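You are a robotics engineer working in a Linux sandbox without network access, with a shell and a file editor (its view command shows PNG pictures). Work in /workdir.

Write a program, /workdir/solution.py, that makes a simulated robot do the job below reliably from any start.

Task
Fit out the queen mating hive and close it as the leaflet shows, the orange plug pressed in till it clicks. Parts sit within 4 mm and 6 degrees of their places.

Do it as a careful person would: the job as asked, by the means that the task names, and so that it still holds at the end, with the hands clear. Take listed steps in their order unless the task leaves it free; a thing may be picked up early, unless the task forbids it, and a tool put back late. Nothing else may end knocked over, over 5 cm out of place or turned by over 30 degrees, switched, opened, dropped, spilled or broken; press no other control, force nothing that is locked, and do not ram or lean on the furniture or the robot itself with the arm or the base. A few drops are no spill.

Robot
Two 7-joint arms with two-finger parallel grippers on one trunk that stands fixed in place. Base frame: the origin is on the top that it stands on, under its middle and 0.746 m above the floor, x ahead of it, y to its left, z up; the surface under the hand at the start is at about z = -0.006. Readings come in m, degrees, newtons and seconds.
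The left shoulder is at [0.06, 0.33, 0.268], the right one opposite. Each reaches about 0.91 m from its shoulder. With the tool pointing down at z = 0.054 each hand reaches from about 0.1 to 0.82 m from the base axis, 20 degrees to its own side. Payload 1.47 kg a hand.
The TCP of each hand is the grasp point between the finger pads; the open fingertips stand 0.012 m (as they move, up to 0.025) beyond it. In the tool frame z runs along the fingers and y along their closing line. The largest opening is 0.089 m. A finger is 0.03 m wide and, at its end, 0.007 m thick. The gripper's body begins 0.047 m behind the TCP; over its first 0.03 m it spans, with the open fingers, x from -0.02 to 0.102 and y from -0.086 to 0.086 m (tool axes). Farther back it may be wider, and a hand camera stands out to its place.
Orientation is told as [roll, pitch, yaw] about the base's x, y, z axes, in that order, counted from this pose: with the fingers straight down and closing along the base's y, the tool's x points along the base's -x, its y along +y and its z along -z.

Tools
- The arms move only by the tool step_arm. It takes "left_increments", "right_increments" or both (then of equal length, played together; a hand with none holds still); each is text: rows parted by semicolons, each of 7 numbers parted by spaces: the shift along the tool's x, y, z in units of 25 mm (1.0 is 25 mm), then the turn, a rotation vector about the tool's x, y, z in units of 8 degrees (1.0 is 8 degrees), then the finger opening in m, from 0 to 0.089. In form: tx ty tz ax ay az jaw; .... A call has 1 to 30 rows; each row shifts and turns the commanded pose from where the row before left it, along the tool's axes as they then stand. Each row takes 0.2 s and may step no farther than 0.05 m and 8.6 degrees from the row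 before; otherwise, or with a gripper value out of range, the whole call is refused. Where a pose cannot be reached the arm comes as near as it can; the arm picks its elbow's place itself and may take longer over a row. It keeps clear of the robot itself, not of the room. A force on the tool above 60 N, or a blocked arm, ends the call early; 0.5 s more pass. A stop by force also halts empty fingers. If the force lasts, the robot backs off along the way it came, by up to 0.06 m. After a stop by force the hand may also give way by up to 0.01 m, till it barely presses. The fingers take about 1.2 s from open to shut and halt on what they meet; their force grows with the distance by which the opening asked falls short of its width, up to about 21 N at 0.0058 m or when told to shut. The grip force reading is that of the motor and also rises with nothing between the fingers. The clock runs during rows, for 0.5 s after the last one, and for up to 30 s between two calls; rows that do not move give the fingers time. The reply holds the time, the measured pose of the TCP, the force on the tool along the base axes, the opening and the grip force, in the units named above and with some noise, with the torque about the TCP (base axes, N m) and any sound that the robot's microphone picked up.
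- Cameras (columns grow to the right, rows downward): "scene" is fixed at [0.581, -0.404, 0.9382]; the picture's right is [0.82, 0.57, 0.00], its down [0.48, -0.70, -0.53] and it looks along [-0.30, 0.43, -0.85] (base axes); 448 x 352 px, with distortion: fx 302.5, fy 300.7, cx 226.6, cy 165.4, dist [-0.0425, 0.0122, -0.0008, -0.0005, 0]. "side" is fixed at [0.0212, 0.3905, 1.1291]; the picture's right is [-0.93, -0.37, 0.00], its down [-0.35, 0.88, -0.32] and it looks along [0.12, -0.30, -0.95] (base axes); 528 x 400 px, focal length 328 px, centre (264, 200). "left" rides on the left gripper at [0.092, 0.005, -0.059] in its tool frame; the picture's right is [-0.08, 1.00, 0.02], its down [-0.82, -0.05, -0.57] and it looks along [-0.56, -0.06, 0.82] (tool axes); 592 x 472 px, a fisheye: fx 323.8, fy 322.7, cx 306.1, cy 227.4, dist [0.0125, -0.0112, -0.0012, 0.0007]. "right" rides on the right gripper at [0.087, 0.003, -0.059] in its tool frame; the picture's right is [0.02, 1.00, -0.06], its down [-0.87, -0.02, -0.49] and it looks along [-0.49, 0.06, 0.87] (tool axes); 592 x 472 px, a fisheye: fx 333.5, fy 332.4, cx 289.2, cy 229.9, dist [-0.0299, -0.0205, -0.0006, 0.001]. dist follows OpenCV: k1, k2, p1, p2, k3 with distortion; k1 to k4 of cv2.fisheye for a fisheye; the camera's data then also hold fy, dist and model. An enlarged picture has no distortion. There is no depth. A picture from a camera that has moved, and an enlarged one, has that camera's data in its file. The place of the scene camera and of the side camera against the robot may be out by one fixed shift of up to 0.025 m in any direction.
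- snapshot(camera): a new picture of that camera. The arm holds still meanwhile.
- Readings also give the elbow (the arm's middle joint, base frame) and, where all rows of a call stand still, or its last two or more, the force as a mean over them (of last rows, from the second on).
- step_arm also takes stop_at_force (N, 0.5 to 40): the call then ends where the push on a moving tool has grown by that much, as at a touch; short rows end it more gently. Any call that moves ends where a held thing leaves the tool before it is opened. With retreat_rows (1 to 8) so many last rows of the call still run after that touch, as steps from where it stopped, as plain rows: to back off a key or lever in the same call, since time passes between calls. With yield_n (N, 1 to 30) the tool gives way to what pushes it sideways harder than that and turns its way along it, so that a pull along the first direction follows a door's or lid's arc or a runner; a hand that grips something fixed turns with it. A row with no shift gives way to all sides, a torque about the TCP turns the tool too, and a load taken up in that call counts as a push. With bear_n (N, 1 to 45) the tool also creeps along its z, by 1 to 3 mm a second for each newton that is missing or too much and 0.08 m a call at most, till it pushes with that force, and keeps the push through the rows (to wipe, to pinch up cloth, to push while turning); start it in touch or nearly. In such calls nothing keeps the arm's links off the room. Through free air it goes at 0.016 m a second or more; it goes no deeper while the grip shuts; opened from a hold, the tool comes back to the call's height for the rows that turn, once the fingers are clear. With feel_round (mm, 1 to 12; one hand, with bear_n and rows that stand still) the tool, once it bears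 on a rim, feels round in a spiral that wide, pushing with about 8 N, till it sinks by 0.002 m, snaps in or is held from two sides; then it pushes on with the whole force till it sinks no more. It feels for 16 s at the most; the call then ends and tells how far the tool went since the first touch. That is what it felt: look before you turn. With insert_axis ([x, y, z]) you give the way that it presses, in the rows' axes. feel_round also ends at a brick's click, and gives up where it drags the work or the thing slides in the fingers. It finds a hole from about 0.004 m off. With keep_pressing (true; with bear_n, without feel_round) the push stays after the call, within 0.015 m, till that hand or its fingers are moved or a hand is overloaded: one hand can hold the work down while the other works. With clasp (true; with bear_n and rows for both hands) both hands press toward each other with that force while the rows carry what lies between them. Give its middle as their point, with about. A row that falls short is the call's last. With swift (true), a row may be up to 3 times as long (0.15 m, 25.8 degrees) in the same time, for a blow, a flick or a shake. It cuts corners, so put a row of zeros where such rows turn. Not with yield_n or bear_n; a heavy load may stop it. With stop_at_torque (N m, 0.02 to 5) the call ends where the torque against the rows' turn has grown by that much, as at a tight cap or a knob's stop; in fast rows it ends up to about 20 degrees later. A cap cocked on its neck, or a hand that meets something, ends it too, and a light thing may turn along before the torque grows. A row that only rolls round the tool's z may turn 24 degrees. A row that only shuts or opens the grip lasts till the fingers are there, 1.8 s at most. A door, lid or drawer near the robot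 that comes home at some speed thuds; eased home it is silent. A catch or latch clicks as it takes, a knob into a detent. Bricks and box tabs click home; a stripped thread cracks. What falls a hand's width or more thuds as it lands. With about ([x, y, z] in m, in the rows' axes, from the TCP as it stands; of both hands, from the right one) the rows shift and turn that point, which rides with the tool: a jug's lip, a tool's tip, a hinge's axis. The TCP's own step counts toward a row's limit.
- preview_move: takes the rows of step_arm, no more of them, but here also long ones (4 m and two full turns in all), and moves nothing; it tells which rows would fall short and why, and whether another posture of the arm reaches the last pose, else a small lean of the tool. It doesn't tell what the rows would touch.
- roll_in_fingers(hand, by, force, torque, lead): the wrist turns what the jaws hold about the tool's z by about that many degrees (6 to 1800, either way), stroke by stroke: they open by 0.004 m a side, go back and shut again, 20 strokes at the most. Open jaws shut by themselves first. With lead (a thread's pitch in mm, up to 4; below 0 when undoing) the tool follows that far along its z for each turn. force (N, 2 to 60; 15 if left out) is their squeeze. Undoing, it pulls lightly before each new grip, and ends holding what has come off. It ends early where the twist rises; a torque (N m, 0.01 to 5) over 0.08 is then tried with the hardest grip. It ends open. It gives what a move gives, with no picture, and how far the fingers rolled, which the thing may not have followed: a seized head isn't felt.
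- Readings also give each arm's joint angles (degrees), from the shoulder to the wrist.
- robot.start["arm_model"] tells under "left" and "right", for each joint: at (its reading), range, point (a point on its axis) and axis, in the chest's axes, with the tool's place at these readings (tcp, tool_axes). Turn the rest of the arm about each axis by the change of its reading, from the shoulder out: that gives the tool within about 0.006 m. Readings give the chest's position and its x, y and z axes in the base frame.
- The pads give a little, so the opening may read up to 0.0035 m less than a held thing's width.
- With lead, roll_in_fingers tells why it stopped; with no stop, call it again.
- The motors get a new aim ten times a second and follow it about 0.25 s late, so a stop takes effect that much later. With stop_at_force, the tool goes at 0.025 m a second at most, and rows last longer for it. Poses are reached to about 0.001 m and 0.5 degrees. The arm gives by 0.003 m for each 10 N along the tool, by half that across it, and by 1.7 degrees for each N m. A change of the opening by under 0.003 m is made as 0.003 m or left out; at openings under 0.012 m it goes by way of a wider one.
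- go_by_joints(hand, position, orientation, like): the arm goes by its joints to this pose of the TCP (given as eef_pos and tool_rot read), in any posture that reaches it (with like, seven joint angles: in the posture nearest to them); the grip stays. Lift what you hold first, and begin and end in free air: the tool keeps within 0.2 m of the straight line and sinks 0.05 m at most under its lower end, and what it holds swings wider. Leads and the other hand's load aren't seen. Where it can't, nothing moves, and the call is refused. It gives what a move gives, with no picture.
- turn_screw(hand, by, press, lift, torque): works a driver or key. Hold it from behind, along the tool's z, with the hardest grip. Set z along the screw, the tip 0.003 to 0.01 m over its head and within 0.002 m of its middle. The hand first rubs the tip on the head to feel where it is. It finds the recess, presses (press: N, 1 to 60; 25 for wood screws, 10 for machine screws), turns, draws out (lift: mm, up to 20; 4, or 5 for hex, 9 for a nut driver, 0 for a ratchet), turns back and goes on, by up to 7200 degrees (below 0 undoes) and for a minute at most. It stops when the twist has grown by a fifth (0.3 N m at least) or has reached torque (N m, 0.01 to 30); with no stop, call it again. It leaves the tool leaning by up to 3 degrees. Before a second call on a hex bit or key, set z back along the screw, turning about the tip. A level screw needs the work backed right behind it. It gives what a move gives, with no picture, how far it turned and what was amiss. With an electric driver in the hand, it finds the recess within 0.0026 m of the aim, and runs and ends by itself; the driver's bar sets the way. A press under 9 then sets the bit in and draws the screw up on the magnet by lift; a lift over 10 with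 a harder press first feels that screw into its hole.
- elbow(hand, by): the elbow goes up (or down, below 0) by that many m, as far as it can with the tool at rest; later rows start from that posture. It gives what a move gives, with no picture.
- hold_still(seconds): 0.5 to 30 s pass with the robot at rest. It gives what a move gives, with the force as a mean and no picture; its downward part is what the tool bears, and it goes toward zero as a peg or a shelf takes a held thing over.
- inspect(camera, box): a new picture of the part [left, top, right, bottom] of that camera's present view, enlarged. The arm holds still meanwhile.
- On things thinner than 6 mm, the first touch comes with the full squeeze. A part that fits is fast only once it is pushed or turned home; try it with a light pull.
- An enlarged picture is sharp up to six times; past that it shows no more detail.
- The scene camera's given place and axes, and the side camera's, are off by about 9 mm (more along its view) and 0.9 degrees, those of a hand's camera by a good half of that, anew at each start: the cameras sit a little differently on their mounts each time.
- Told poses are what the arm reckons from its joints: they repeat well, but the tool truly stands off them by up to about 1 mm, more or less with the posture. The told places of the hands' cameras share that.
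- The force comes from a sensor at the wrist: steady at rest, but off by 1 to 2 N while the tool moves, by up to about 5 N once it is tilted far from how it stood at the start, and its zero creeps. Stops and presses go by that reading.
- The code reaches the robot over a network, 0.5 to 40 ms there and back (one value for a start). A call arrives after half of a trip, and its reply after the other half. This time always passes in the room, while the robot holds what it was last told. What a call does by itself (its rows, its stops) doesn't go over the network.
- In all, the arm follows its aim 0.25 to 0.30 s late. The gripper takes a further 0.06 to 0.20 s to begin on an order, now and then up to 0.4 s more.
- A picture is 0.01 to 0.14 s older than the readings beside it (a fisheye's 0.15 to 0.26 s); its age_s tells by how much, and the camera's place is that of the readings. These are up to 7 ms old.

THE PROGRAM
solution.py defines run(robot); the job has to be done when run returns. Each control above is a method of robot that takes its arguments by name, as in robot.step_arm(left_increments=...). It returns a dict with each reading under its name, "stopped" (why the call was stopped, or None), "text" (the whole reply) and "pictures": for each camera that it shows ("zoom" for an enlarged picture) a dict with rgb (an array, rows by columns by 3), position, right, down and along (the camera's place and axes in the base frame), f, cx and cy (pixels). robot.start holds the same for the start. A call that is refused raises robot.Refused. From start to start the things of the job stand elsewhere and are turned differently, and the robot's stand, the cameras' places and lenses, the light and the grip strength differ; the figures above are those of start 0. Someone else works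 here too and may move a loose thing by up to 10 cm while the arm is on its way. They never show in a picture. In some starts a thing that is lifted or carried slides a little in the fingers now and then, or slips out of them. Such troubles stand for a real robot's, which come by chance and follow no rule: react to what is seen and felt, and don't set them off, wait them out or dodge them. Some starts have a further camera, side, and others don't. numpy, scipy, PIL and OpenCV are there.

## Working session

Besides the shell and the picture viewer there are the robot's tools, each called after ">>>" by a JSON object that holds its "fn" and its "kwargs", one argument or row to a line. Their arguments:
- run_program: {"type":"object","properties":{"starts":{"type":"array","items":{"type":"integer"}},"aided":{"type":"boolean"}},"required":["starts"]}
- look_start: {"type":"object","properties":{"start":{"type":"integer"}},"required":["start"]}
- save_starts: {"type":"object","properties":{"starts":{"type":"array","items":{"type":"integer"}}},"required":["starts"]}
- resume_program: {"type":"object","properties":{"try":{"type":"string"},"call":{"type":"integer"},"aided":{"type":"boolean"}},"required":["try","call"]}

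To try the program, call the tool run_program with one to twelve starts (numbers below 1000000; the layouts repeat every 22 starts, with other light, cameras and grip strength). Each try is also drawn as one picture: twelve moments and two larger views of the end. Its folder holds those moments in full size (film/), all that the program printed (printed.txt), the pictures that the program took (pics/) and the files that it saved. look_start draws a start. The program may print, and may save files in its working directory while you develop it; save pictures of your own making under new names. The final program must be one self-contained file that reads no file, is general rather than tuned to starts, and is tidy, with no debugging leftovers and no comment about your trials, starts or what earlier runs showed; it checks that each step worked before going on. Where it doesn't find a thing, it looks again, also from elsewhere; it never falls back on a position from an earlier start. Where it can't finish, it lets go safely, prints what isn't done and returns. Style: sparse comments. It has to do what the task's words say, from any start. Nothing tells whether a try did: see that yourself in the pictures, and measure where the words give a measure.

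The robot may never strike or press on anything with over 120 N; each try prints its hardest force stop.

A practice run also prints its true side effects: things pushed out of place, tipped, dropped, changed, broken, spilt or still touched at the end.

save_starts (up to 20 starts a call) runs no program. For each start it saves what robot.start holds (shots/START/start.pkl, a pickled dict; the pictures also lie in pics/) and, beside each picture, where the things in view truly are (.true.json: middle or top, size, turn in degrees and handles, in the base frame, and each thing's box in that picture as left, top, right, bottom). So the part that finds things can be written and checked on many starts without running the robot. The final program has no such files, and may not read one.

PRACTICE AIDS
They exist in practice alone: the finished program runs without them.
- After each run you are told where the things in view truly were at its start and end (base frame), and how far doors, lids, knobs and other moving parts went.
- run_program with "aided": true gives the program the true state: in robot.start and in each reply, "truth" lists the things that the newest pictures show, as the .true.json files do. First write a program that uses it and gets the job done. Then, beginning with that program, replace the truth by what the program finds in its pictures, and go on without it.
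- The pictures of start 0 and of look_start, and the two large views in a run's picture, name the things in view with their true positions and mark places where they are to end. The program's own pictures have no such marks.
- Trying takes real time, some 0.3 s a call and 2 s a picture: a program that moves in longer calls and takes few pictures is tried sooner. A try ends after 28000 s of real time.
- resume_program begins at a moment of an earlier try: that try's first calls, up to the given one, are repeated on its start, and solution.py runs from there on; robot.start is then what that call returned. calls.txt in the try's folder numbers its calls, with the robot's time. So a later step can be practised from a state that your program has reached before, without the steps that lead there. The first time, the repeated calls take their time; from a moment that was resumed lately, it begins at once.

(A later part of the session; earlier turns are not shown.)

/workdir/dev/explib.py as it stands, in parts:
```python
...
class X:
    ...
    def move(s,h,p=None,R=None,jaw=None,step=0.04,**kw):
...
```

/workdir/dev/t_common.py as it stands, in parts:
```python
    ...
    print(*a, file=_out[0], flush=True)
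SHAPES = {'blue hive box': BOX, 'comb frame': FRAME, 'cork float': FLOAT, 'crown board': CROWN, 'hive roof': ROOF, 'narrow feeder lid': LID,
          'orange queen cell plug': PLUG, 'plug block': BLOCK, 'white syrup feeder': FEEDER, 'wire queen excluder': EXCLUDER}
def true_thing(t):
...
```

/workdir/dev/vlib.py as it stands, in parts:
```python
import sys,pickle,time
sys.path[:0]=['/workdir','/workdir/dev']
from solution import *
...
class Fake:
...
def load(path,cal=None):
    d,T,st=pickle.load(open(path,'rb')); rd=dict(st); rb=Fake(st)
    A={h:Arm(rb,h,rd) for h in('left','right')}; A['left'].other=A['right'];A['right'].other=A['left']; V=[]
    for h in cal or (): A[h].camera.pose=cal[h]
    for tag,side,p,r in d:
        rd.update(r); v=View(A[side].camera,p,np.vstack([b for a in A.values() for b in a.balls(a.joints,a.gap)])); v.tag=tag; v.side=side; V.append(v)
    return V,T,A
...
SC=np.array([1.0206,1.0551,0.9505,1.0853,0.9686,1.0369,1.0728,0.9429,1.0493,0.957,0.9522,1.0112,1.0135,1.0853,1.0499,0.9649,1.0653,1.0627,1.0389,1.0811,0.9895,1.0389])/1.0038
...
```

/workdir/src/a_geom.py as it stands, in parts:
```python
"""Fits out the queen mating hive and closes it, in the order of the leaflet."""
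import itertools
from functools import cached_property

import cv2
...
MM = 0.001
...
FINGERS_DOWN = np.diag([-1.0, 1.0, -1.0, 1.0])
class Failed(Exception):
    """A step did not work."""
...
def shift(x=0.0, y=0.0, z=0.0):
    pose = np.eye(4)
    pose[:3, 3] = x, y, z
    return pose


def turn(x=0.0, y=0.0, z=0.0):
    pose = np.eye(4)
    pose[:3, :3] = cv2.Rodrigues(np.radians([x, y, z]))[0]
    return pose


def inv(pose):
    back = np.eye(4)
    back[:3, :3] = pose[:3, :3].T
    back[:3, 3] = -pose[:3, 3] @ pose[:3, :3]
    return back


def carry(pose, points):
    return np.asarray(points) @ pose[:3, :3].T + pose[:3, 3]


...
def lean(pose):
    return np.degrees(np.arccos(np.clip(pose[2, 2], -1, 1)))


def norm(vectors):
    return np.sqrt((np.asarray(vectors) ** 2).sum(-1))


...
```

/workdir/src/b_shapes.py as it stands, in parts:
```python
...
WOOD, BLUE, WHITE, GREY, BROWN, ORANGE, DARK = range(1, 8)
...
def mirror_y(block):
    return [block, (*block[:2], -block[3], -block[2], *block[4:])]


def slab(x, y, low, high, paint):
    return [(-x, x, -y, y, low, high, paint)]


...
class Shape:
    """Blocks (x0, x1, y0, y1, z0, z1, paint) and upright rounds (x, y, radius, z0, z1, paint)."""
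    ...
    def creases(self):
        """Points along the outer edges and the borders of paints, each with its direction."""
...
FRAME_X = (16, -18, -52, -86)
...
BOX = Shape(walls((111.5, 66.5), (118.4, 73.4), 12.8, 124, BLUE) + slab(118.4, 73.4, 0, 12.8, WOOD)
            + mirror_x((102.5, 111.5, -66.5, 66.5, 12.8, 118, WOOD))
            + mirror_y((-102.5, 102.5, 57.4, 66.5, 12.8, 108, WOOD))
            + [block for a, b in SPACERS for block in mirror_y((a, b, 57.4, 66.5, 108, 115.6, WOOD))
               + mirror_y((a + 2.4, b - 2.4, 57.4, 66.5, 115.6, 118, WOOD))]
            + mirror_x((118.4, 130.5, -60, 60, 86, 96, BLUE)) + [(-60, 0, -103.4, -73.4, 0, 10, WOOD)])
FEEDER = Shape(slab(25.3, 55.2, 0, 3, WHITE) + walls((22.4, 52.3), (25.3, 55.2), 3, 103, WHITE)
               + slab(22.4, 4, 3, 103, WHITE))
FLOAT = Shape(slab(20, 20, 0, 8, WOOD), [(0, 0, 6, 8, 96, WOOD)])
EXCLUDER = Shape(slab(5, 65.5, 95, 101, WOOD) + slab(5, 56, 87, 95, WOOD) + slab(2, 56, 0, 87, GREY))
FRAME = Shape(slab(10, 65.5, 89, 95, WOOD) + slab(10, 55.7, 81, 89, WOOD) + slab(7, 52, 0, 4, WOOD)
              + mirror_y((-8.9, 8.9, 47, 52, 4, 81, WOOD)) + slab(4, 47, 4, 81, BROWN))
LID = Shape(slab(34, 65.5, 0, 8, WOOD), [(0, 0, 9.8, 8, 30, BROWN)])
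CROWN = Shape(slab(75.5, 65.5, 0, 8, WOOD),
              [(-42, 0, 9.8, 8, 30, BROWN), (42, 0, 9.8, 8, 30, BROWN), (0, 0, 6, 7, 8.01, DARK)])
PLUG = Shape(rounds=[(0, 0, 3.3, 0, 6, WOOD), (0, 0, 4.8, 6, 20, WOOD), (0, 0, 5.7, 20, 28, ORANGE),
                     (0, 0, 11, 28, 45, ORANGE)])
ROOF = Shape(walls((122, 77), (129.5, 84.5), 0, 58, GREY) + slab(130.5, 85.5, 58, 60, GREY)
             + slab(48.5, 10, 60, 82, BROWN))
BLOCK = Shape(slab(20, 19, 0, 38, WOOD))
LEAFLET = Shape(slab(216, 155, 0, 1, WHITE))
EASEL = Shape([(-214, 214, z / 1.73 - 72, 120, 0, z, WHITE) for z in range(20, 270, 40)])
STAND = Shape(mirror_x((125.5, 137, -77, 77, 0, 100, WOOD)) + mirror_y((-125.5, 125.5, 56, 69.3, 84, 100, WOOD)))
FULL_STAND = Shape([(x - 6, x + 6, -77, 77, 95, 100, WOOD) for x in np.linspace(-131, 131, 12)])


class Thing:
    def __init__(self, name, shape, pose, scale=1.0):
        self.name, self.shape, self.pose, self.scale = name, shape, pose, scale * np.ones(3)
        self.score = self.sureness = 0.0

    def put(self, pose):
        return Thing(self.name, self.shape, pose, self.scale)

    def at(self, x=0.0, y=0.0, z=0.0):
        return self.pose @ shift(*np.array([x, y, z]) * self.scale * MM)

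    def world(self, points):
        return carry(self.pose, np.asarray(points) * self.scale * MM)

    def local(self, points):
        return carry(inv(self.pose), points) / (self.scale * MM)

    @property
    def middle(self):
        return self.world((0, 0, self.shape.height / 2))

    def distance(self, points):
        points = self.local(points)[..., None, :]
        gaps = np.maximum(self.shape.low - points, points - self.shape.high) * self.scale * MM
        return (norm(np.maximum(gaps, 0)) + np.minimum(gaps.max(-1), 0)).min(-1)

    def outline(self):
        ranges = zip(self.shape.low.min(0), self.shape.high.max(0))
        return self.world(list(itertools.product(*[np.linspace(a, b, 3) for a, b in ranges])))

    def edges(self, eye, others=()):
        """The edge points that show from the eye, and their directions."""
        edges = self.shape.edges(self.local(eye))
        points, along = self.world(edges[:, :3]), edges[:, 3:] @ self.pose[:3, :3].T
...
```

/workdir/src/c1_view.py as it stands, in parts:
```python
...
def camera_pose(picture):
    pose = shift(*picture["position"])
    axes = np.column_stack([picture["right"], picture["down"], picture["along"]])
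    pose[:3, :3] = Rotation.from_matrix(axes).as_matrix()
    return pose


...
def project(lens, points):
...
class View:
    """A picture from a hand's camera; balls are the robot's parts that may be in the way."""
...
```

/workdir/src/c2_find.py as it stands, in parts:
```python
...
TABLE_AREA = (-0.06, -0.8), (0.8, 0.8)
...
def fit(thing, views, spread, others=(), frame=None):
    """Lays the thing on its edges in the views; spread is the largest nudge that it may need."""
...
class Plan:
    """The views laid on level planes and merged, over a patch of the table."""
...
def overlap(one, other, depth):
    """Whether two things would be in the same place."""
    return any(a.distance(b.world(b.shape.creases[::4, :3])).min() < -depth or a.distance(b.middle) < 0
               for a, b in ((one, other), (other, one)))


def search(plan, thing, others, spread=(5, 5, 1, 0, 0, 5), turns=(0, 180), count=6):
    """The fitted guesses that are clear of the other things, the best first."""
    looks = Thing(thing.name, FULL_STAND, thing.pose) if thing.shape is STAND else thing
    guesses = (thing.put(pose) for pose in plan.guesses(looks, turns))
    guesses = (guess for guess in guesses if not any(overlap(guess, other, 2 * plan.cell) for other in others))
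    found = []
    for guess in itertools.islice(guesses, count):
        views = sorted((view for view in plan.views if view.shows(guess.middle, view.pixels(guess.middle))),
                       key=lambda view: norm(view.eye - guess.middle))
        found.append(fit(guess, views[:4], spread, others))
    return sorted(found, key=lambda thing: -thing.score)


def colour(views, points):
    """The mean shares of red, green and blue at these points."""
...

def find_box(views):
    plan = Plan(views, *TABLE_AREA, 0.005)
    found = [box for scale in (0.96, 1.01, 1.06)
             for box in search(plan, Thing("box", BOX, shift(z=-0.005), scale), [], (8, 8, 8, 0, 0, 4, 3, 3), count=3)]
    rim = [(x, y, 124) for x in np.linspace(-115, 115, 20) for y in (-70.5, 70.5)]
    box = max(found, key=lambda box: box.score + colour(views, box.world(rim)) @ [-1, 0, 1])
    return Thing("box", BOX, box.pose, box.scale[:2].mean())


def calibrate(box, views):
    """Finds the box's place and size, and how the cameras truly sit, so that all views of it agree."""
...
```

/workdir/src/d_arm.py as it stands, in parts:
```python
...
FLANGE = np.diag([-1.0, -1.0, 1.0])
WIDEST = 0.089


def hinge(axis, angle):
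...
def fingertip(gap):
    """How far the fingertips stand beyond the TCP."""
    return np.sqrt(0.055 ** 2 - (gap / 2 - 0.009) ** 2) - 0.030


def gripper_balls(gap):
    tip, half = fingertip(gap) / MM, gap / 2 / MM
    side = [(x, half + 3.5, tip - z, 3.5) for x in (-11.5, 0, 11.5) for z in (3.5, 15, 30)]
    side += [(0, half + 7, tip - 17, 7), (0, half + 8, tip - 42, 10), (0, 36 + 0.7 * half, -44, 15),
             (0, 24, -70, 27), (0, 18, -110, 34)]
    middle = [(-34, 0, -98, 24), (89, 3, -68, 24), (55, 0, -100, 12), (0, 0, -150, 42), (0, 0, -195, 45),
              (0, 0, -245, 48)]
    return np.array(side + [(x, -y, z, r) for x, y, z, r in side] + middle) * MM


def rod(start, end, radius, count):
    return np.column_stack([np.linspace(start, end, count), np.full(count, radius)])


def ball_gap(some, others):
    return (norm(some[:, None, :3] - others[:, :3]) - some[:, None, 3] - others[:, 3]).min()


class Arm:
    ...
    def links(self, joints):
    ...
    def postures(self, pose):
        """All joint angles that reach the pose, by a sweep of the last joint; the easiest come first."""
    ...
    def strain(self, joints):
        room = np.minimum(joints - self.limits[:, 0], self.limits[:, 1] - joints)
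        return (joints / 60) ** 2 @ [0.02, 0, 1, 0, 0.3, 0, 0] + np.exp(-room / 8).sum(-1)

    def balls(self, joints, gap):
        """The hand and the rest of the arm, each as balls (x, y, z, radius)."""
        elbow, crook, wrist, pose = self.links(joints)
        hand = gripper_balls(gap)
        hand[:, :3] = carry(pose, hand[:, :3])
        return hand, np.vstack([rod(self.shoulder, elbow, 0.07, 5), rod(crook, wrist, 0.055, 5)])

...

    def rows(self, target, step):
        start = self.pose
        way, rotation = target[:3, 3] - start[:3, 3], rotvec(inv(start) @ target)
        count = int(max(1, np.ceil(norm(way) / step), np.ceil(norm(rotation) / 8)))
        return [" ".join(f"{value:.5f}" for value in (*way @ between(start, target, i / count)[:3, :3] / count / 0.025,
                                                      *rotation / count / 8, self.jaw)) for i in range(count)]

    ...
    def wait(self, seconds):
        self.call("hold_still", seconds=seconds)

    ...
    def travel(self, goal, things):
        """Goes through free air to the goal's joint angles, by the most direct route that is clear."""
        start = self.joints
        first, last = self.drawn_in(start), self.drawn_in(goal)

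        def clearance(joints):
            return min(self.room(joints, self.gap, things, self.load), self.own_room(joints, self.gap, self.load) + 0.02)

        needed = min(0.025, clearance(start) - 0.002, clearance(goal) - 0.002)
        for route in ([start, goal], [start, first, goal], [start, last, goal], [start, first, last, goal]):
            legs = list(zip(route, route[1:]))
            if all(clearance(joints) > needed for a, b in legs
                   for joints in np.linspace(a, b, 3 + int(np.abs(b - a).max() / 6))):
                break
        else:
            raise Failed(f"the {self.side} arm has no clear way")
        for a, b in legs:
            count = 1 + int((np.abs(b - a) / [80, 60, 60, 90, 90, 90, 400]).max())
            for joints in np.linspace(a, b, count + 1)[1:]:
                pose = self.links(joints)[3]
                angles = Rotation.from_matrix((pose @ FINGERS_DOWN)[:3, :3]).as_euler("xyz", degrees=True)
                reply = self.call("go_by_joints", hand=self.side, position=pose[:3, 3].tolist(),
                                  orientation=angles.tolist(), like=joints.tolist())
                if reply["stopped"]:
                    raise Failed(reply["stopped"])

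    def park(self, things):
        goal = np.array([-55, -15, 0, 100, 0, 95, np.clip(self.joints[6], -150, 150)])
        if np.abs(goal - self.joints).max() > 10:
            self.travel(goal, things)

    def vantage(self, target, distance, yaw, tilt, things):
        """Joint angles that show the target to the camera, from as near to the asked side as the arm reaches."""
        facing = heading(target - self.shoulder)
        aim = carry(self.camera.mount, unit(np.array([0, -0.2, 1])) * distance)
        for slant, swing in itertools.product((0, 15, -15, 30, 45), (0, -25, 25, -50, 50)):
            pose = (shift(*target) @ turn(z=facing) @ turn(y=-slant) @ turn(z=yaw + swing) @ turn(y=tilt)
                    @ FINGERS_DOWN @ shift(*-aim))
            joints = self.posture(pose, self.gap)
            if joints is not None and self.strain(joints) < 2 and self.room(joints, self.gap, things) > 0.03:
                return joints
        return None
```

```bash
cd /workdir && python3 - <<'EOF'
import re
def sub(f,a,b):
    s=open(f).read(); assert s.count(a)==1,(f,a,s.count(a)); open(f,'w').write(s.replace(a,b))
open('dev/sub.py','w').write('''def sub(f,a,b):
    f='/workdir/'+f; s=open(f).read(); assert s.count(a)==1,(f,a,s.count(a)); open(f,'w').write(s.replace(a,b))
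def between(f,a,b,new):
    f='/workdir/'+f; s=open(f).read(); assert s.count(a)==1,(f,a,s.count(a)); i=s.index(a); j=s.index(b,i+1) if b else len(s); open(f,'w').write(s[:i]+new+s[j:])
''')
sub('src/a_geom.py','import itertools\n','import itertools\nfrom collections import namedtuple\n')
sub('src/a_geom.py','''def carry(pose, points):''','''def squared(pose):
    exact = shift(*pose[:3, 3])
    exact[:3, :3] = Rotation.from_matrix(pose[:3, :3]).as_matrix()
    return exact


def carry(pose, points):''')
sub('src/b_shapes.py','''+ slab(7, 52, 0, 4, WOOD)
              + mirror_y((-8.9, 8.9, 47, 52, 4, 81, WOOD)) + slab(4, 47, 4, 81, BROWN))''','''+ slab(7, 52, 0, 6, WOOD)
              + mirror_y((-8.9, 8.9, 47, 52, 6, 81, WOOD)) + slab(4, 47, 6, 81, BROWN))''')
sub('src/b_shapes.py','''FULL_STAND = Shape(''','''TABLE = Shape(slab(2000, 2000, -500, 0, WOOD))
UNSEEN = Shape(slab(2000, 2000, -500, 140, WOOD) + [(600, 2000, -2000, 2000, 0, 290, WOOD)])
FULL_STAND = Shape(''')
sub('src/b_shapes.py','''class Thing:
    def __init__(self, name, shape, pose, scale=1.0):
        self.name, self.shape, self.pose, self.scale = name, shape, pose, scale * np.ones(3)
        self.score = self.sureness = 0.0
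''','''class Thing:
    """A shape at a pose; its host is the stand, box or arm that bears it."""

    def __init__(self, name, shape, pose, scale=1.0):
        self.name, self.shape, self.pose, self.scale = name, shape, squared(pose), scale * np.ones(3)
        self.score = self.sureness = 0.0
        self.host = None
''')
sub('src/b_shapes.py','''    def distance(self, points):''','''    @property
    def radius(self):
        return norm(self.outline() - self.middle).max()

    @property
    def bottom(self):
        return self.world(self.shape.creases[:, :3])[:, 2].min()

    def distance(self, points):''')
sub('src/c1_view.py','''    axes = np.column_stack([picture["right"], picture["down"], picture["along"]])
    pose[:3, :3] = Rotation.from_matrix(axes).as_matrix()
    return pose
''','''    pose[:3, :3] = np.column_stack([picture["right"], picture["down"], picture["along"]])
    return squared(pose)
''')
sub('src/c2_find.py','''def search(plan, thing, others, spread=(5, 5, 1, 0, 0, 5), turns=(0, 180), count=6):
    """The fitted guesses that are clear of the other things, the best first."""
    looks = Thing(thing.name, FULL_STAND, thing.pose) if thing.shape is STAND else thing
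    guesses = (thing.put(pose) for pose in plan.guesses(looks, turns))
    guesses = (guess for guess in guesses if not any(overlap(guess, other, 2 * plan.cell) for other in others))
    found = []
    for guess in itertools.islice(guesses, count):''','''def search(plan, thing, others, spread=(5, 5, 1, 0, 0, 5), turns=(-90, 90), count=6, allowed=None):
    """Fitted guesses, the best first; by default only such as are clear of the other things."""
    def clear(guess):
        return not any(overlap(guess, other, 2 * plan.cell) for other in others)

    looks = Thing(thing.name, FULL_STAND, thing.pose) if thing.shape is STAND else thing
    found = []
    for guess in itertools.islice(filter(allowed or clear, map(thing.put, plan.guesses(looks, turns))), count):''')
f='src/d_arm.py'
sub(f,'WIDEST = 0.089\n','WIDEST = 0.089\nPARKED = np.array([-55.0, -15, 0, 100, 0, 95, 0])\n')
sub(f,'''    side = [(x, half + 3.5, tip - z, 3.5) for x in (-11.5, 0, 11.5) for z in (3.5, 15, 30)]''','''    side = [(x, half + 3.5, tip - z, 3.5) for x in (-12, -4, 4, 12) for z in (3.2, 9, 15, 22, 30)]''')
sub(f,'''def gripper_balls(gap):''','''def gripper_balls(pose, gap):
    """The hand as balls (x, y, z, radius)."""''')
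sub(f,'''    return np.array(side + [(x, -y, z, r) for x, y, z, r in side] + middle) * MM
''','''    balls = np.array(side + [(x, -y, z, r) for x, y, z, r in side] + middle) * MM
    return np.column_stack([carry(pose, balls[:, :3]), balls[:, 3]])
''')
s=open(f).read()
i=s.index('    def balls(self, joints, gap):'); j=s.index('    def rows(self')
s=s[:i]+'''    def balls(self, joints, gap, load=None):
        """The hand with its load, and the rest of the arm."""
        elbow, crook, wrist, pose = self.links(joints)
        hand = gripper_balls(pose, gap)
        if load:
            hand = np.vstack([hand, np.pad(carry(pose, load.outline()), ((0, 0), (0, 1)))])
        return hand, np.vstack([rod(self.shoulder, elbow, 0.07, 5), rod(crook, wrist, 0.055, 5)])

    def own_room(self, joints, gap, load=None, beside=PARKED):
        """The least gap to the robot's own parts, with the other arm's joints as given."""
        hand, arm = self.balls(joints, gap, load)
        foot = rod(self.shoulder * [1, 1, 0], self.shoulder, 0.065, 8)
        rest = np.vstack([foot * [1, -1, 1, 1], rod((-0.02, 0, 0), (-0.08, 0, 0.6), 0.035, 12),
                          *self.other.balls(beside, self.other.gap)])
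        return min(ball_gap(np.vstack([hand, arm[-1:]]), np.vstack([foot, arm[:3]])),
                   ball_gap(np.vstack([hand, arm]), rest))

    def room(self, joints, gap, things, load=None):
        """The gap to each of the things."""
        balls = np.vstack(self.balls(joints, gap, load))
        return np.array([(thing.distance(balls[:, :3]) - balls[:, 3]).min() for thing in things])

    def posture(self, pose, gap=0.03, beside=PARKED):
        options = self.postures(pose)
        for joints in options[[i for i in (0, 8, 20, 40, 80, 160) if i < len(options)]]:
            if self.own_room(joints, gap, beside=beside) > 0.004:
                return joints
        return None

    def call(self, control, **arguments):
        try:
            reply = getattr(self.robot, control)(**arguments)
        except self.robot.Refused as refusal:
            raise Failed(f"{control} was refused: {refusal}") from None
        self.readings.update(reply)
        if self.load and (self.gap < 0.002 or "left the tool" in (reply["stopped"] or "")):
            raise Failed(f"the {self.load.name} slipped out of the fingers")
        return reply

    def look(self, target, radius):
        """A picture from the hand's camera, enlarged round the target where that shows more."""
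        self.wait(0.5)
        point = carry(inv(self.pose @ self.camera.mount), target)
        half = max(50, np.arctan(radius / norm(point)) * self.camera.lens["f"])
        if half > 210:
            picture = self.call("snapshot", camera=self.side)["pictures"][self.side]
        else:
            middle = np.clip(project(self.camera.lens, point), half, self.camera.size - 1 - half)
            box = [int(edge) for edge in (*middle - half, *middle + half)]
            picture = self.call("inspect", camera=self.side, box=box)["pictures"]["zoom"]
        balls = [balls for arm in (self, self.other) for balls in arm.balls(arm.joints, arm.gap)]
        return View(self.camera, picture, np.vstack(balls))

'''+s[j:]
s=s.replace('''            return min(self.room(joints, self.gap, things, self.load), self.own_room(joints, self.gap, self.load) + 0.02)

        needed = min(0.025, clearance(start) - 0.002, clearance(goal) - 0.002)
''','''            return np.append(self.room(joints, self.gap, things, self.load),
                             self.own_room(joints, self.gap, self.load, self.other.joints) + 0.015)

        needed = np.minimum(np.minimum(clearance(start), clearance(goal)) - 0.003, 0.025)
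''').replace('''            if all(clearance(joints) > needed for a, b in legs''','''            if all((clearance(joints) > needed).all() for a, b in legs''')
s=s.replace('''        goal = np.array([-55, -15, 0, 100, 0, 95, np.clip(self.joints[6], -150, 150)])''','''        goal = np.append(PARKED[:6], np.clip(self.joints[6], -150, 150))''')
s=s.replace('''self.room(joints, self.gap, things) > 0.03:
''','''(
                    self.room(joints, self.gap, things, self.load).min() > 0.03):
''')
open(f,'w').write(s)
EOF
cat > src/e_bench.py <<'EOF'
# ---------------------------------------------------------------- what is on the table

SEEN = 0.25
ON_TABLE = (8, 8, 1.5, 0, 0, 6)
ANYHOW = (6, 6, 6, 4, 4, 4)
FALLEN = {FEEDER: [(0, 90), (90, 0), (0, 180)], FLOAT: [(0, 99)], EXCLUDER: [(0, 88)], FRAME: [(0, 88)]}


class Bench:
    """The two arms, and what they have seen of the things on the table."""

    def __init__(self, robot):
        readings = dict(robot.start)
        self.arms = left, right = [Arm(robot, side, readings) for side in ("left", "right")]
        left.other, right.other = right, left
        self.things, self.furniture = [], [Thing("all that is unseen", UNSEEN, shift())]
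        self.box = self.stand = None

    @property
    def level(self):
        return self.box.pose[2, 3] if self.box else 0.0

    def others(self, thing):
        return [other for other in self.things if other is not thing]

    def obstacles(self, *but):
        return [thing for thing in self.things if thing.host not in self.arms and thing not in but] + self.furniture

    def no_go(self):
        """The obstacles, and the whole layer in which things may stand."""
        return self.obstacles() + [Thing("layer", TABLE, shift(z=self.level + 0.125))]

    def send(self, arm, joints):
        arm.other.park(self.no_go())
        arm.travel(joints, self.no_go())

    def views(self, arm, target, radius, sides):
        """Pictures of the target from those of the sides (distance, yaw, tilt) that the arm gets to."""
        for side in sides:
            joints = arm.vantage(target, *side, self.no_go())
            try:
                if joints is not None:
                    self.send(arm, joints)
                    yield arm.look(target, radius)
            except Failed:
                continue

    def overview(self):
        spots = (-60, 0.26), (-18, 0.46), (22, 0.5), (58, 0.3)
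        targets = [(arm, arm.shoulder * [1, 1, 0] + turn(z=inward * arm.signs[0])[:3, 0] * reach)
                   for arm in self.arms for inward, reach in spots]
        return [view for arm, target in targets for view in self.views(arm, target, 1, [(0.55, 180, 20)])]

    def close_ups(self, target, radius):
        distance = max(0.3, 1.7 * radius)
        sides = [(distance, yaw, tilt) for yaw, tilt in ((100, 5), (180, 40), (260, 5), (180, -5), (20, 20))]
        arms = sorted(self.arms, key=lambda arm: (bool(arm.load), norm(arm.shoulder - target)))
        return list(itertools.islice((view for arm in arms for view in self.views(arm, target, radius, sides)), 3))

    def update(self, thing, pose):
        """Takes on a new pose of the thing; what it bears goes along."""
        change = pose @ inv(thing.pose)
        for other in self.things:
            if thing in (other, other.host):
                other.pose = squared(change @ other.pose)

    def track(self, thing, views, spread, frame=None):
        seen = fit(thing, views, spread, self.others(thing), frame)
        if seen.score > SEEN:
            self.update(thing, seen.pose)
        return seen.score > SEEN

    def candidates(self, plan, thing, fallen=False):
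        """Where the thing may be lying on the table, the likeliest place first."""
        if thing.shape is STAND:
            return search(plan, thing, self.rivals(thing), (12, 12, 0, 0, 0, 4, 5, 5, 5), count=8)
        if thing.shape is BOX:
            return search(plan, thing, self.rivals(thing), count=3)
        rests = [(0, 90), (0, 75)] if thing.shape is PLUG else [(0, 0)] + fallen * FALLEN.get(thing.shape, [])
        found = []
        for rest in rests:
            laid = thing.put(shift(z=self.level - thing.put(turn(*rest)).bottom) @ turn(*rest))
            found += search(plan, laid, self.rivals(thing), (5, 5, 1, 0, 0, 8), (0, 360 if any(rest) else 180))
        return sorted(found, key=lambda seen: -seen.score - orangeness(plan.views, seen))

    def rivals(self, thing):
        return [other for other in self.obstacles(thing) if other.host is not thing and other.shape is not TABLE]

    def confirmed(self, thing, candidates):
        for guess in candidates[:3]:
            views = self.close_ups(guess.middle, guess.radius + 0.03)
            seen = fit(guess, views, ON_TABLE, self.rivals(thing))
            if seen.score > SEEN:
                self.update(thing, seen.pose)
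                thing.host = None
                return True
        return False

    def seek(self, thing):
        """Finds a thing that is not where it was: with its host, nearby, or anywhere on the table."""
        if thing.host in (self.box, self.stand):
            self.seek(thing.host)
            if self.track(thing, self.close_ups(thing.middle, thing.radius + 0.05), (12, 12, 15, 8, 8, 12)):
                return
        plan = Plan(self.close_ups(thing.middle, 0.25), thing.middle - 0.3, thing.middle + 0.3, 0.002)
        if not self.confirmed(thing, self.candidates(plan, thing, True)[:1]):
            plan = Plan(self.overview(), *TABLE_AREA, 0.002)
            if not self.confirmed(thing, self.candidates(plan, thing, True)):
                raise Failed(f"the {thing.name} is nowhere to be seen")

    def add(self, plan, name, shape, scale):
        thing = Thing(name, shape, shift(z=self.level), scale)
        found = self.candidates(plan, thing)
        if not found:
            raise Failed(f"the {name} is nowhere to be seen")
        self.things.append(found[0])
        return found[0]

    def add_easel(self, plan):
        leaflet = Thing("leaflet", LEAFLET, shift(z=self.level + 0.136) @ turn(x=60))
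        for seen in search(plan, leaflet, self.things, (15, 40, 8, 0, 0, 3, 6, 6), (-120, -60), 8)[:1]:
            foot = shift(z=self.level - seen.pose[2, 3]) @ seen.pose @ turn(x=-60)
            self.furniture.append(Thing("leaflet", EASEL, foot, seen.scale[0]))

    def add_hanging(self):
        """Finds the excluder and the frames in the stand by their top bars."""
        def hangs(bar):
            return (np.abs(stand.local(bar.middle)[:2]) < (119, 9)).all()

        stand, scale = self.stand, self.box.scale[0]
        views = self.close_ups(stand.world((0, 0, 100)), 0.18)
        seen = fit(stand, views, (6, 6, 0, 0, 0, 3, 3, 3, 3))
        stand.pose, stand.scale = seen.pose, seen.scale
        plan, bars = Plan(views, stand.middle - 0.17, stand.middle + 0.17, 0.0015), []
        for (name, shape), top in itertools.product((("excluder", EXCLUDER), ("frame", FRAME)), (8, 17)):
            bar = Thing(name, Shape(shape.blocks[:2]), stand.at(z=100) @ shift(z=(top - shape.height * scale) * MM), scale)
            bars += [(seen, shape) for seen in search(plan, bar, [stand], (3, 3, 7, 2, 2, 3), (-22, 23), 8, hangs)]
        missing, hanging = [EXCLUDER] + 4 * [FRAME], []
        for bar, shape in sorted(bars, key=lambda found: -found[0].score):
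            if shape in missing and all(norm(bar.middle - part.middle) > 0.02 for part in hanging):
                missing.remove(shape)
                hanging.append(Thing(bar.name, shape, bar.pose, scale))
                hanging[-1].host = stand
        if missing:
            raise Failed("the frames and the excluder are not all to be seen in the stand")
        self.things += hanging

    def survey(self):
        for arm in sorted(self.arms, key=lambda arm: arm.pose[1, 3] * arm.signs[0]):
            arm.park(self.no_go())
        views = self.overview()
        box = find_box(views)
        sides = (0.3, 20, 30), (0.36, 100, 0), (0.28, 180, 45), (0.26, 180, -10), (0.24, 270, 18)
        self.box = calibrate(box, [view for arm in self.arms[::-1]
                                   for view in self.views(arm, box.world((0, 0, 110)), 0.17, sides)])
        self.things, self.furniture = [self.box], [Thing("table", TABLE, shift(z=self.level))]
        coarse, fine = Plan(views, *TABLE_AREA, 0.004), Plan(views, *TABLE_AREA, 0.002)
        self.add(coarse, "roof", ROOF, self.box.scale)
        self.add_easel(coarse)
        self.stand = self.add(coarse, "stand", STAND, 1)
        for name, shape in (("crown board", CROWN), ("lid", LID), ("feeder", FEEDER), ("float", FLOAT),
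                            ("float", FLOAT), ("plug", PLUG), ("plug block", BLOCK)):
            self.add(fine, name, shape, self.box.scale)
        self.add_hanging()
EOF
python3 - <<'EOF'
import sys; sys.path.insert(0,'/workdir/dev')
from sub import *
sub('src/c2_find.py','''def find_box(views):''','''def orangeness(views, thing):
    """Further evidence for a plug: the colour of its head."""
    head = list(itertools.product((-5, 5), (-5, 5), (33, 40)))
    return colour(views, thing.world(head)) @ [1, -1, 0] if thing.shape is PLUG else 0


def find_box(views):''')
EOF
cat > src/f_plan.py <<'EOF'
# ---------------------------------------------------------------- choosing how to take a part

# Where the fingers go: spots on the top, turns of the closing line from y, width and depth of the grip (mm).
Handle = namedtuple("Handle", "spots yaws width depth")
BAR_SPOTS = (0, 0), (0, 30), (0, -30)
HANDLES = {
    FEEDER: Handle([(0, 0)], (0, 180), 8, 18),
    FLOAT: Handle([(0, 0)], range(0, 360, 90), 12, 14),
    EXCLUDER: Handle(BAR_SPOTS, (90, 270), 10, 9),
    FRAME: Handle(BAR_SPOTS, (90, 270), 20, 9),
    LID: Handle([(0, 0)], range(0, 360, 45), 19.6, 17),
    CROWN: Handle([(42, 0), (-42, 0)], (90, 270), 19.6, 18),
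    PLUG: Handle([(0, 0)], (0, 180), 22, 6),
    ROOF: Handle([(0, 0)], (0, 180), 20, 18),
}
TILTS = (0, 15, -15, 30, -30, 45, -45, 60, -60)
PAD = 0.015

Station = namedtuple("Station", "cost hover")
Move = namedtuple("Move", "cost arm grip seat drop start end")


def width(part):
    return HANDLES[part.shape].width * part.scale[0] * MM


def release_gap(part):
    return max(width(part) + 0.004, 0.014)


def grips(part):
    """Poses of the TCP in the part's axes, each with a cost, the plainest first."""
    handle, found = HANDLES[part.shape], []
    for spot, yaw, tilt in itertools.product(handle.spots, handle.yaws, TILTS):
        across, down = PAD * np.cos(np.radians(tilt)), PAD * np.sin(np.radians(abs(tilt)))
        # A pad's corner goes beside the lying plug's head; on other parts the lower corner sets the depth.
        back, up = (0.009 * part.scale[0] - across, -down) if part.shape is PLUG else (down, down)
        tips = (shift(*np.array([*spot, part.shape.height]) * part.scale * MM) @ turn(z=yaw)
                @ shift(x=-np.sign(tilt) * back, z=up - handle.depth * MM) @ turn(y=tilt))
        found.append(((tilt / 35) ** 2 + abs(spot[1]) / 30, tips @ FINGERS_DOWN @ shift(z=-fingertip(width(part)))))
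    return sorted(found, key=lambda grip: grip[0])


def backed(pose, distance):
    return shift(z=distance / 2) @ pose @ shift(z=-distance / 2)


def hand_fits(pose, gap, things):
    balls = np.vstack([gripper_balls(backed(pose, distance), gap) for distance in (0, 0.015, 0.04)])
    return all((thing.distance(balls[:, :3]) > 1.1 * balls[:, 3]).all() for thing in things)


def station(bench, arm, part, grip):
    """The cost of holding the part just here, and the arm's posture with the part lifted clear; or None."""
    pose, things = part.pose @ grip, [thing for thing in bench.obstacles() if norm(thing.middle - part.middle) > 1e-6]
    joints = arm.posture(pose)
    if joints is None or arm.room(joints, width(part), things).min() < -0.001:
        return None
    for height in (0.19, 0.165, 0.145, 0.12, 0.06):
        hover = arm.posture(shift(z=bench.level + height - part.bottom) @ pose)
        if hover is not None and arm.room(hover, width(part), things, part.put(inv(grip))).min() > 0.008:
            return Station(max(arm.strain(joints), arm.strain(hover)) + 8 * (0.19 - height), hover)
    return None


def moves(bench, part, seats, arm, cost, grip):
    """The ways in which this arm and grip bring the part to one of its seats in the box."""
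    start = hand_fits(part.pose @ grip, width(part) + 0.01, bench.obstacles()) and station(bench, arm, part, grip)
    for seat in seats if start else ():
        goals = ((drop, shift(z=drop) @ bench.box.pose @ seat) for drop in np.arange(0, 22) * MM)
        for drop, goal in goals:
            if hand_fits(goal @ grip, release_gap(part), bench.obstacles(part)):
                end = station(bench, arm, part.put(goal), grip)
                if end:
                    yield Move(cost + start.cost + end.cost + 60 * drop, arm, grip, seat, drop, start.hover, end.hover)
                break


def best_move(bench, part, seats):
    best = None
    for cost, grip in grips(part):
        if best and best.cost < cost + 0.3:
            break
        found = [move for arm in bench.arms for move in moves(bench, part, seats, arm, cost, grip)]
        best = min(found + [best] * bool(best), key=lambda move: move.cost, default=None)
    return best
EOF
cat > dev/o_plan.py <<'EOF'
from vlib import *
from truth import things,start
def bench_of(s):
    T=things(s); B=Bench(Fake(start(s))); B.things=[true_thing(t) for t in T if 'leaf' not in t['name']]
    B.box=[t for t in B.things if t.shape is BOX][0]; B.stand=[t for t in B.things if t.shape is STAND][0]
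    B.furniture=[Thing('table',TABLE,shift(z=B.level))]+[true_thing(t) for t in T if 'leaf' in t['name']]
    for t in B.things:
        if t.shape is not STAND: t.scale[:]=SC[s%22]
        if t.shape in(FRAME,EXCLUDER): t.host=B.stand
        elif t.shape is PLUG: t.pose=shift(*t.pose[:2,3],B.level+.011*t.scale[0])@turn(z=s*97)@turn(y=90)@shift(z=-.0225)
        else: t.pose[2,3]=B.level
    return B
STEPS=[(FEEDER,(75,0,12.8),180),(FLOAT,(75,28.2,15.8),90),(FLOAT,(75,-28.2,15.8),90),(EXCLUDER,(41,0,13),180)]+[(FRAME,(x,0,19),180) for x in FRAME_X]+[(LID,(76.2,0,118),180),(CROWN,(-34.7,0,118),180),(PLUG,(-34.7,0,106),30),(ROOF,(0,0,96),180)]
if __name__=='__main__':
  for s in [int(a) for a in sys.argv[1:]] or range(22):
    B=bench_of(s); out=[]; t0=time.time()
    for shape,p,step in STEPS:
        part=[t for t in B.things if t.shape is shape and t.host is not B.box][0]
        seats=[shift(*np.array(p)*B.box.scale*MM)@turn(z=a) for a in range(0,360,step)]
        m=best_move(B,part,seats)
        out.append('%s%d/%d/%.1f'%(m.arm.side[0],round(lean(m.grip@FINGERS_DOWN)),round(m.drop/MM),m.cost) if m else '-'+part.name.split()[-1]+'-')
        part.pose=B.box.pose@seats[0]; part.host=B.box
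    print(s,' '.join(out),'%.0fs'%(time.time()-t0))
EOF
./build.sh t_common && python3 dev/o_plan.py
```

```text
0 r15/0/0.8 r0/0/0.1 l0/0/0.1 l0/12/0.8 r0/0/0.1 r0/0/0.1 r0/0/0.0 r0/14/0.9 r0/0/0.3 l15/0/0.4 l30/0/1.0 l0/0/0.1 2s
1 r0/0/0.0 l0/0/0.1 l0/0/0.0 r0/12/0.8 r0/0/0.2 r0/0/0.0 r0/0/0.1 r0/14/0.9 r0/0/0.0 l0/0/0.1 -plug- r0/0/0.0 1s
2 l0/0/0.1 r0/0/0.2 l0/0/0.0 -excluder- l0/0/0.1 l0/0/0.0 l0/0/0.0 l0/14/0.9 r0/0/0.1 r0/0/0.3 l60/8/3.8 r15/0/0.3 2s
3 r0/0/0.2 r0/0/0.1 l15/0/0.3 r0/12/0.8 r0/0/0.0 r0/0/0.0 r0/0/0.0 r0/14/0.9 r0/0/0.2 r0/0/0.0 -plug- r0/0/0.0 2s
4 r15/0/0.6 l0/0/0.1 r0/0/0.2 l0/12/0.8 r0/0/0.1 r0/0/0.1 r0/0/0.1 r0/14/0.9 r0/0/0.1 r15/0/0.2 l60/8/3.5 l0/0/0.0 3s
5 r0/0/0.1 r30/0/1.1 l0/0/0.1 l0/12/0.8 r0/0/0.0 l0/0/0.0 r0/0/0.1 r0/14/0.9 l0/0/0.2 l0/0/0.2 l30/0/1.5 l0/0/0.0 2s
6 r0/0/0.3 r0/0/0.5 r15/0/0.4 r0/12/0.8 r0/0/0.0 r0/0/0.1 r0/0/0.1 r0/14/1.0 r0/0/0.0 r0/0/0.0 l45/0/2.5 l0/0/0.0 1s
7 l0/0/0.1 r15/0/0.4 r15/0/0.4 r0/12/0.8 r0/0/0.1 r0/0/0.1 r0/0/0.1 r15/13/2.0 r0/0/0.0 r0/0/0.4 r60/9/3.6 l0/0/0.0 3s
8 r15/0/0.4 r0/0/0.4 r0/0/0.0 r0/12/0.7 r0/0/0.4 r0/0/0.0 r0/0/0.0 r0/14/0.9 r0/0/0.1 r0/0/0.0 l45/1/2.5 r0/0/0.0 2s
9 l0/0/0.1 l15/0/0.4 l0/0/0.0 l0/12/0.7 l0/0/0.0 l0/0/0.0 l0/0/0.0 l0/14/0.9 l30/0/1.1 l0/0/0.2 -plug- l0/0/0.0 3s
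10 r0/0/0.1 l0/0/0.1 l0/0/0.3 r0/12/0.8 r0/0/0.0 r0/0/0.0 r0/0/0.0 r0/14/0.9 r15/0/0.4 l0/0/0.4 r30/0/0.9 l15/0/0.2 2s
11 r0/0/0.1 r0/0/0.1 r0/0/0.1 r0/12/0.7 r0/0/0.2 r0/0/0.0 r0/0/0.0 l0/14/0.9 r0/0/0.0 l0/0/0.2 l30/0/1.2 l0/0/0.0 2s
12 l0/0/0.1 l0/0/0.0 r0/0/0.0 l0/12/0.8 r0/0/0.0 r0/0/0.0 r0/0/0.0 r0/14/0.9 r0/0/0.1 l15/0/0.5 l60/7/3.6 l0/0/0.0 2s
13 l0/0/0.3 l0/0/0.2 l0/0/0.0 l0/12/0.7 r0/0/0.1 l0/0/0.1 l0/0/0.1 r0/14/0.9 l45/0/1.9 l0/0/0.4 r60/5/3.5 l0/0/0.0 3s
14 r0/0/0.3 r15/0/0.5 r15/0/0.5 r0/12/0.7 l15/0/0.5 l0/0/0.2 l0/0/0.1 l0/14/0.9 r0/0/0.0 r0/0/0.0 -plug- r0/0/0.0 2s
15 r15/0/0.8 r15/0/0.5 l15/0/0.3 r0/12/0.8 r0/0/0.1 r0/0/0.0 r0/0/0.0 r0/14/0.9 r0/0/0.1 r15/0/0.5 r30/0/0.9 l0/0/0.0 2s
16 l0/0/0.1 r15/0/0.6 r0/0/0.3 r0/12/0.7 r0/0/0.1 r15/0/0.2 r0/0/0.4 r0/14/0.9 r0/0/0.1 l15/0/0.4 l30/0/2.0 l0/0/0.1 2s
17 r15/0/0.5 l0/0/0.0 r0/0/0.0 r0/12/0.7 r0/0/0.0 r0/0/0.0 r0/0/0.0 r0/14/0.9 l0/0/0.1 l15/0/0.6 r45/1/2.5 l0/0/0.0 2s
18 r0/0/0.1 r15/0/0.6 l0/0/0.4 r0/12/0.8 r0/0/0.2 r0/0/0.1 r0/0/0.2 r0/14/0.9 r0/0/0.1 r0/0/0.0 r45/1/1.9 l0/0/0.0 2s
19 l0/0/0.3 r0/0/0.1 l0/0/0.0 l0/12/0.7 r0/0/0.3 r0/0/0.1 l0/0/0.0 l0/14/0.9 r0/0/0.0 l0/0/0.2 l60/5/4.8 l0/0/0.0 2s
20 l0/0/0.1 r0/0/0.1 l0/0/0.1 r0/12/0.8 l0/0/0.1 l0/0/0.1 l0/0/0.1 l0/14/0.9 r0/0/0.1 l0/0/0.1 l60/7/3.9 l0/0/0.0 2s
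21 l0/0/0.0 r0/0/0.2 r0/0/0.0 r0/12/0.7 r0/0/0.0 r0/0/0.1 r0/0/0.0 r0/14/0.9 r0/0/0.1 r15/0/0.3 l45/1/2.0 l0/0/0.0 2s
```

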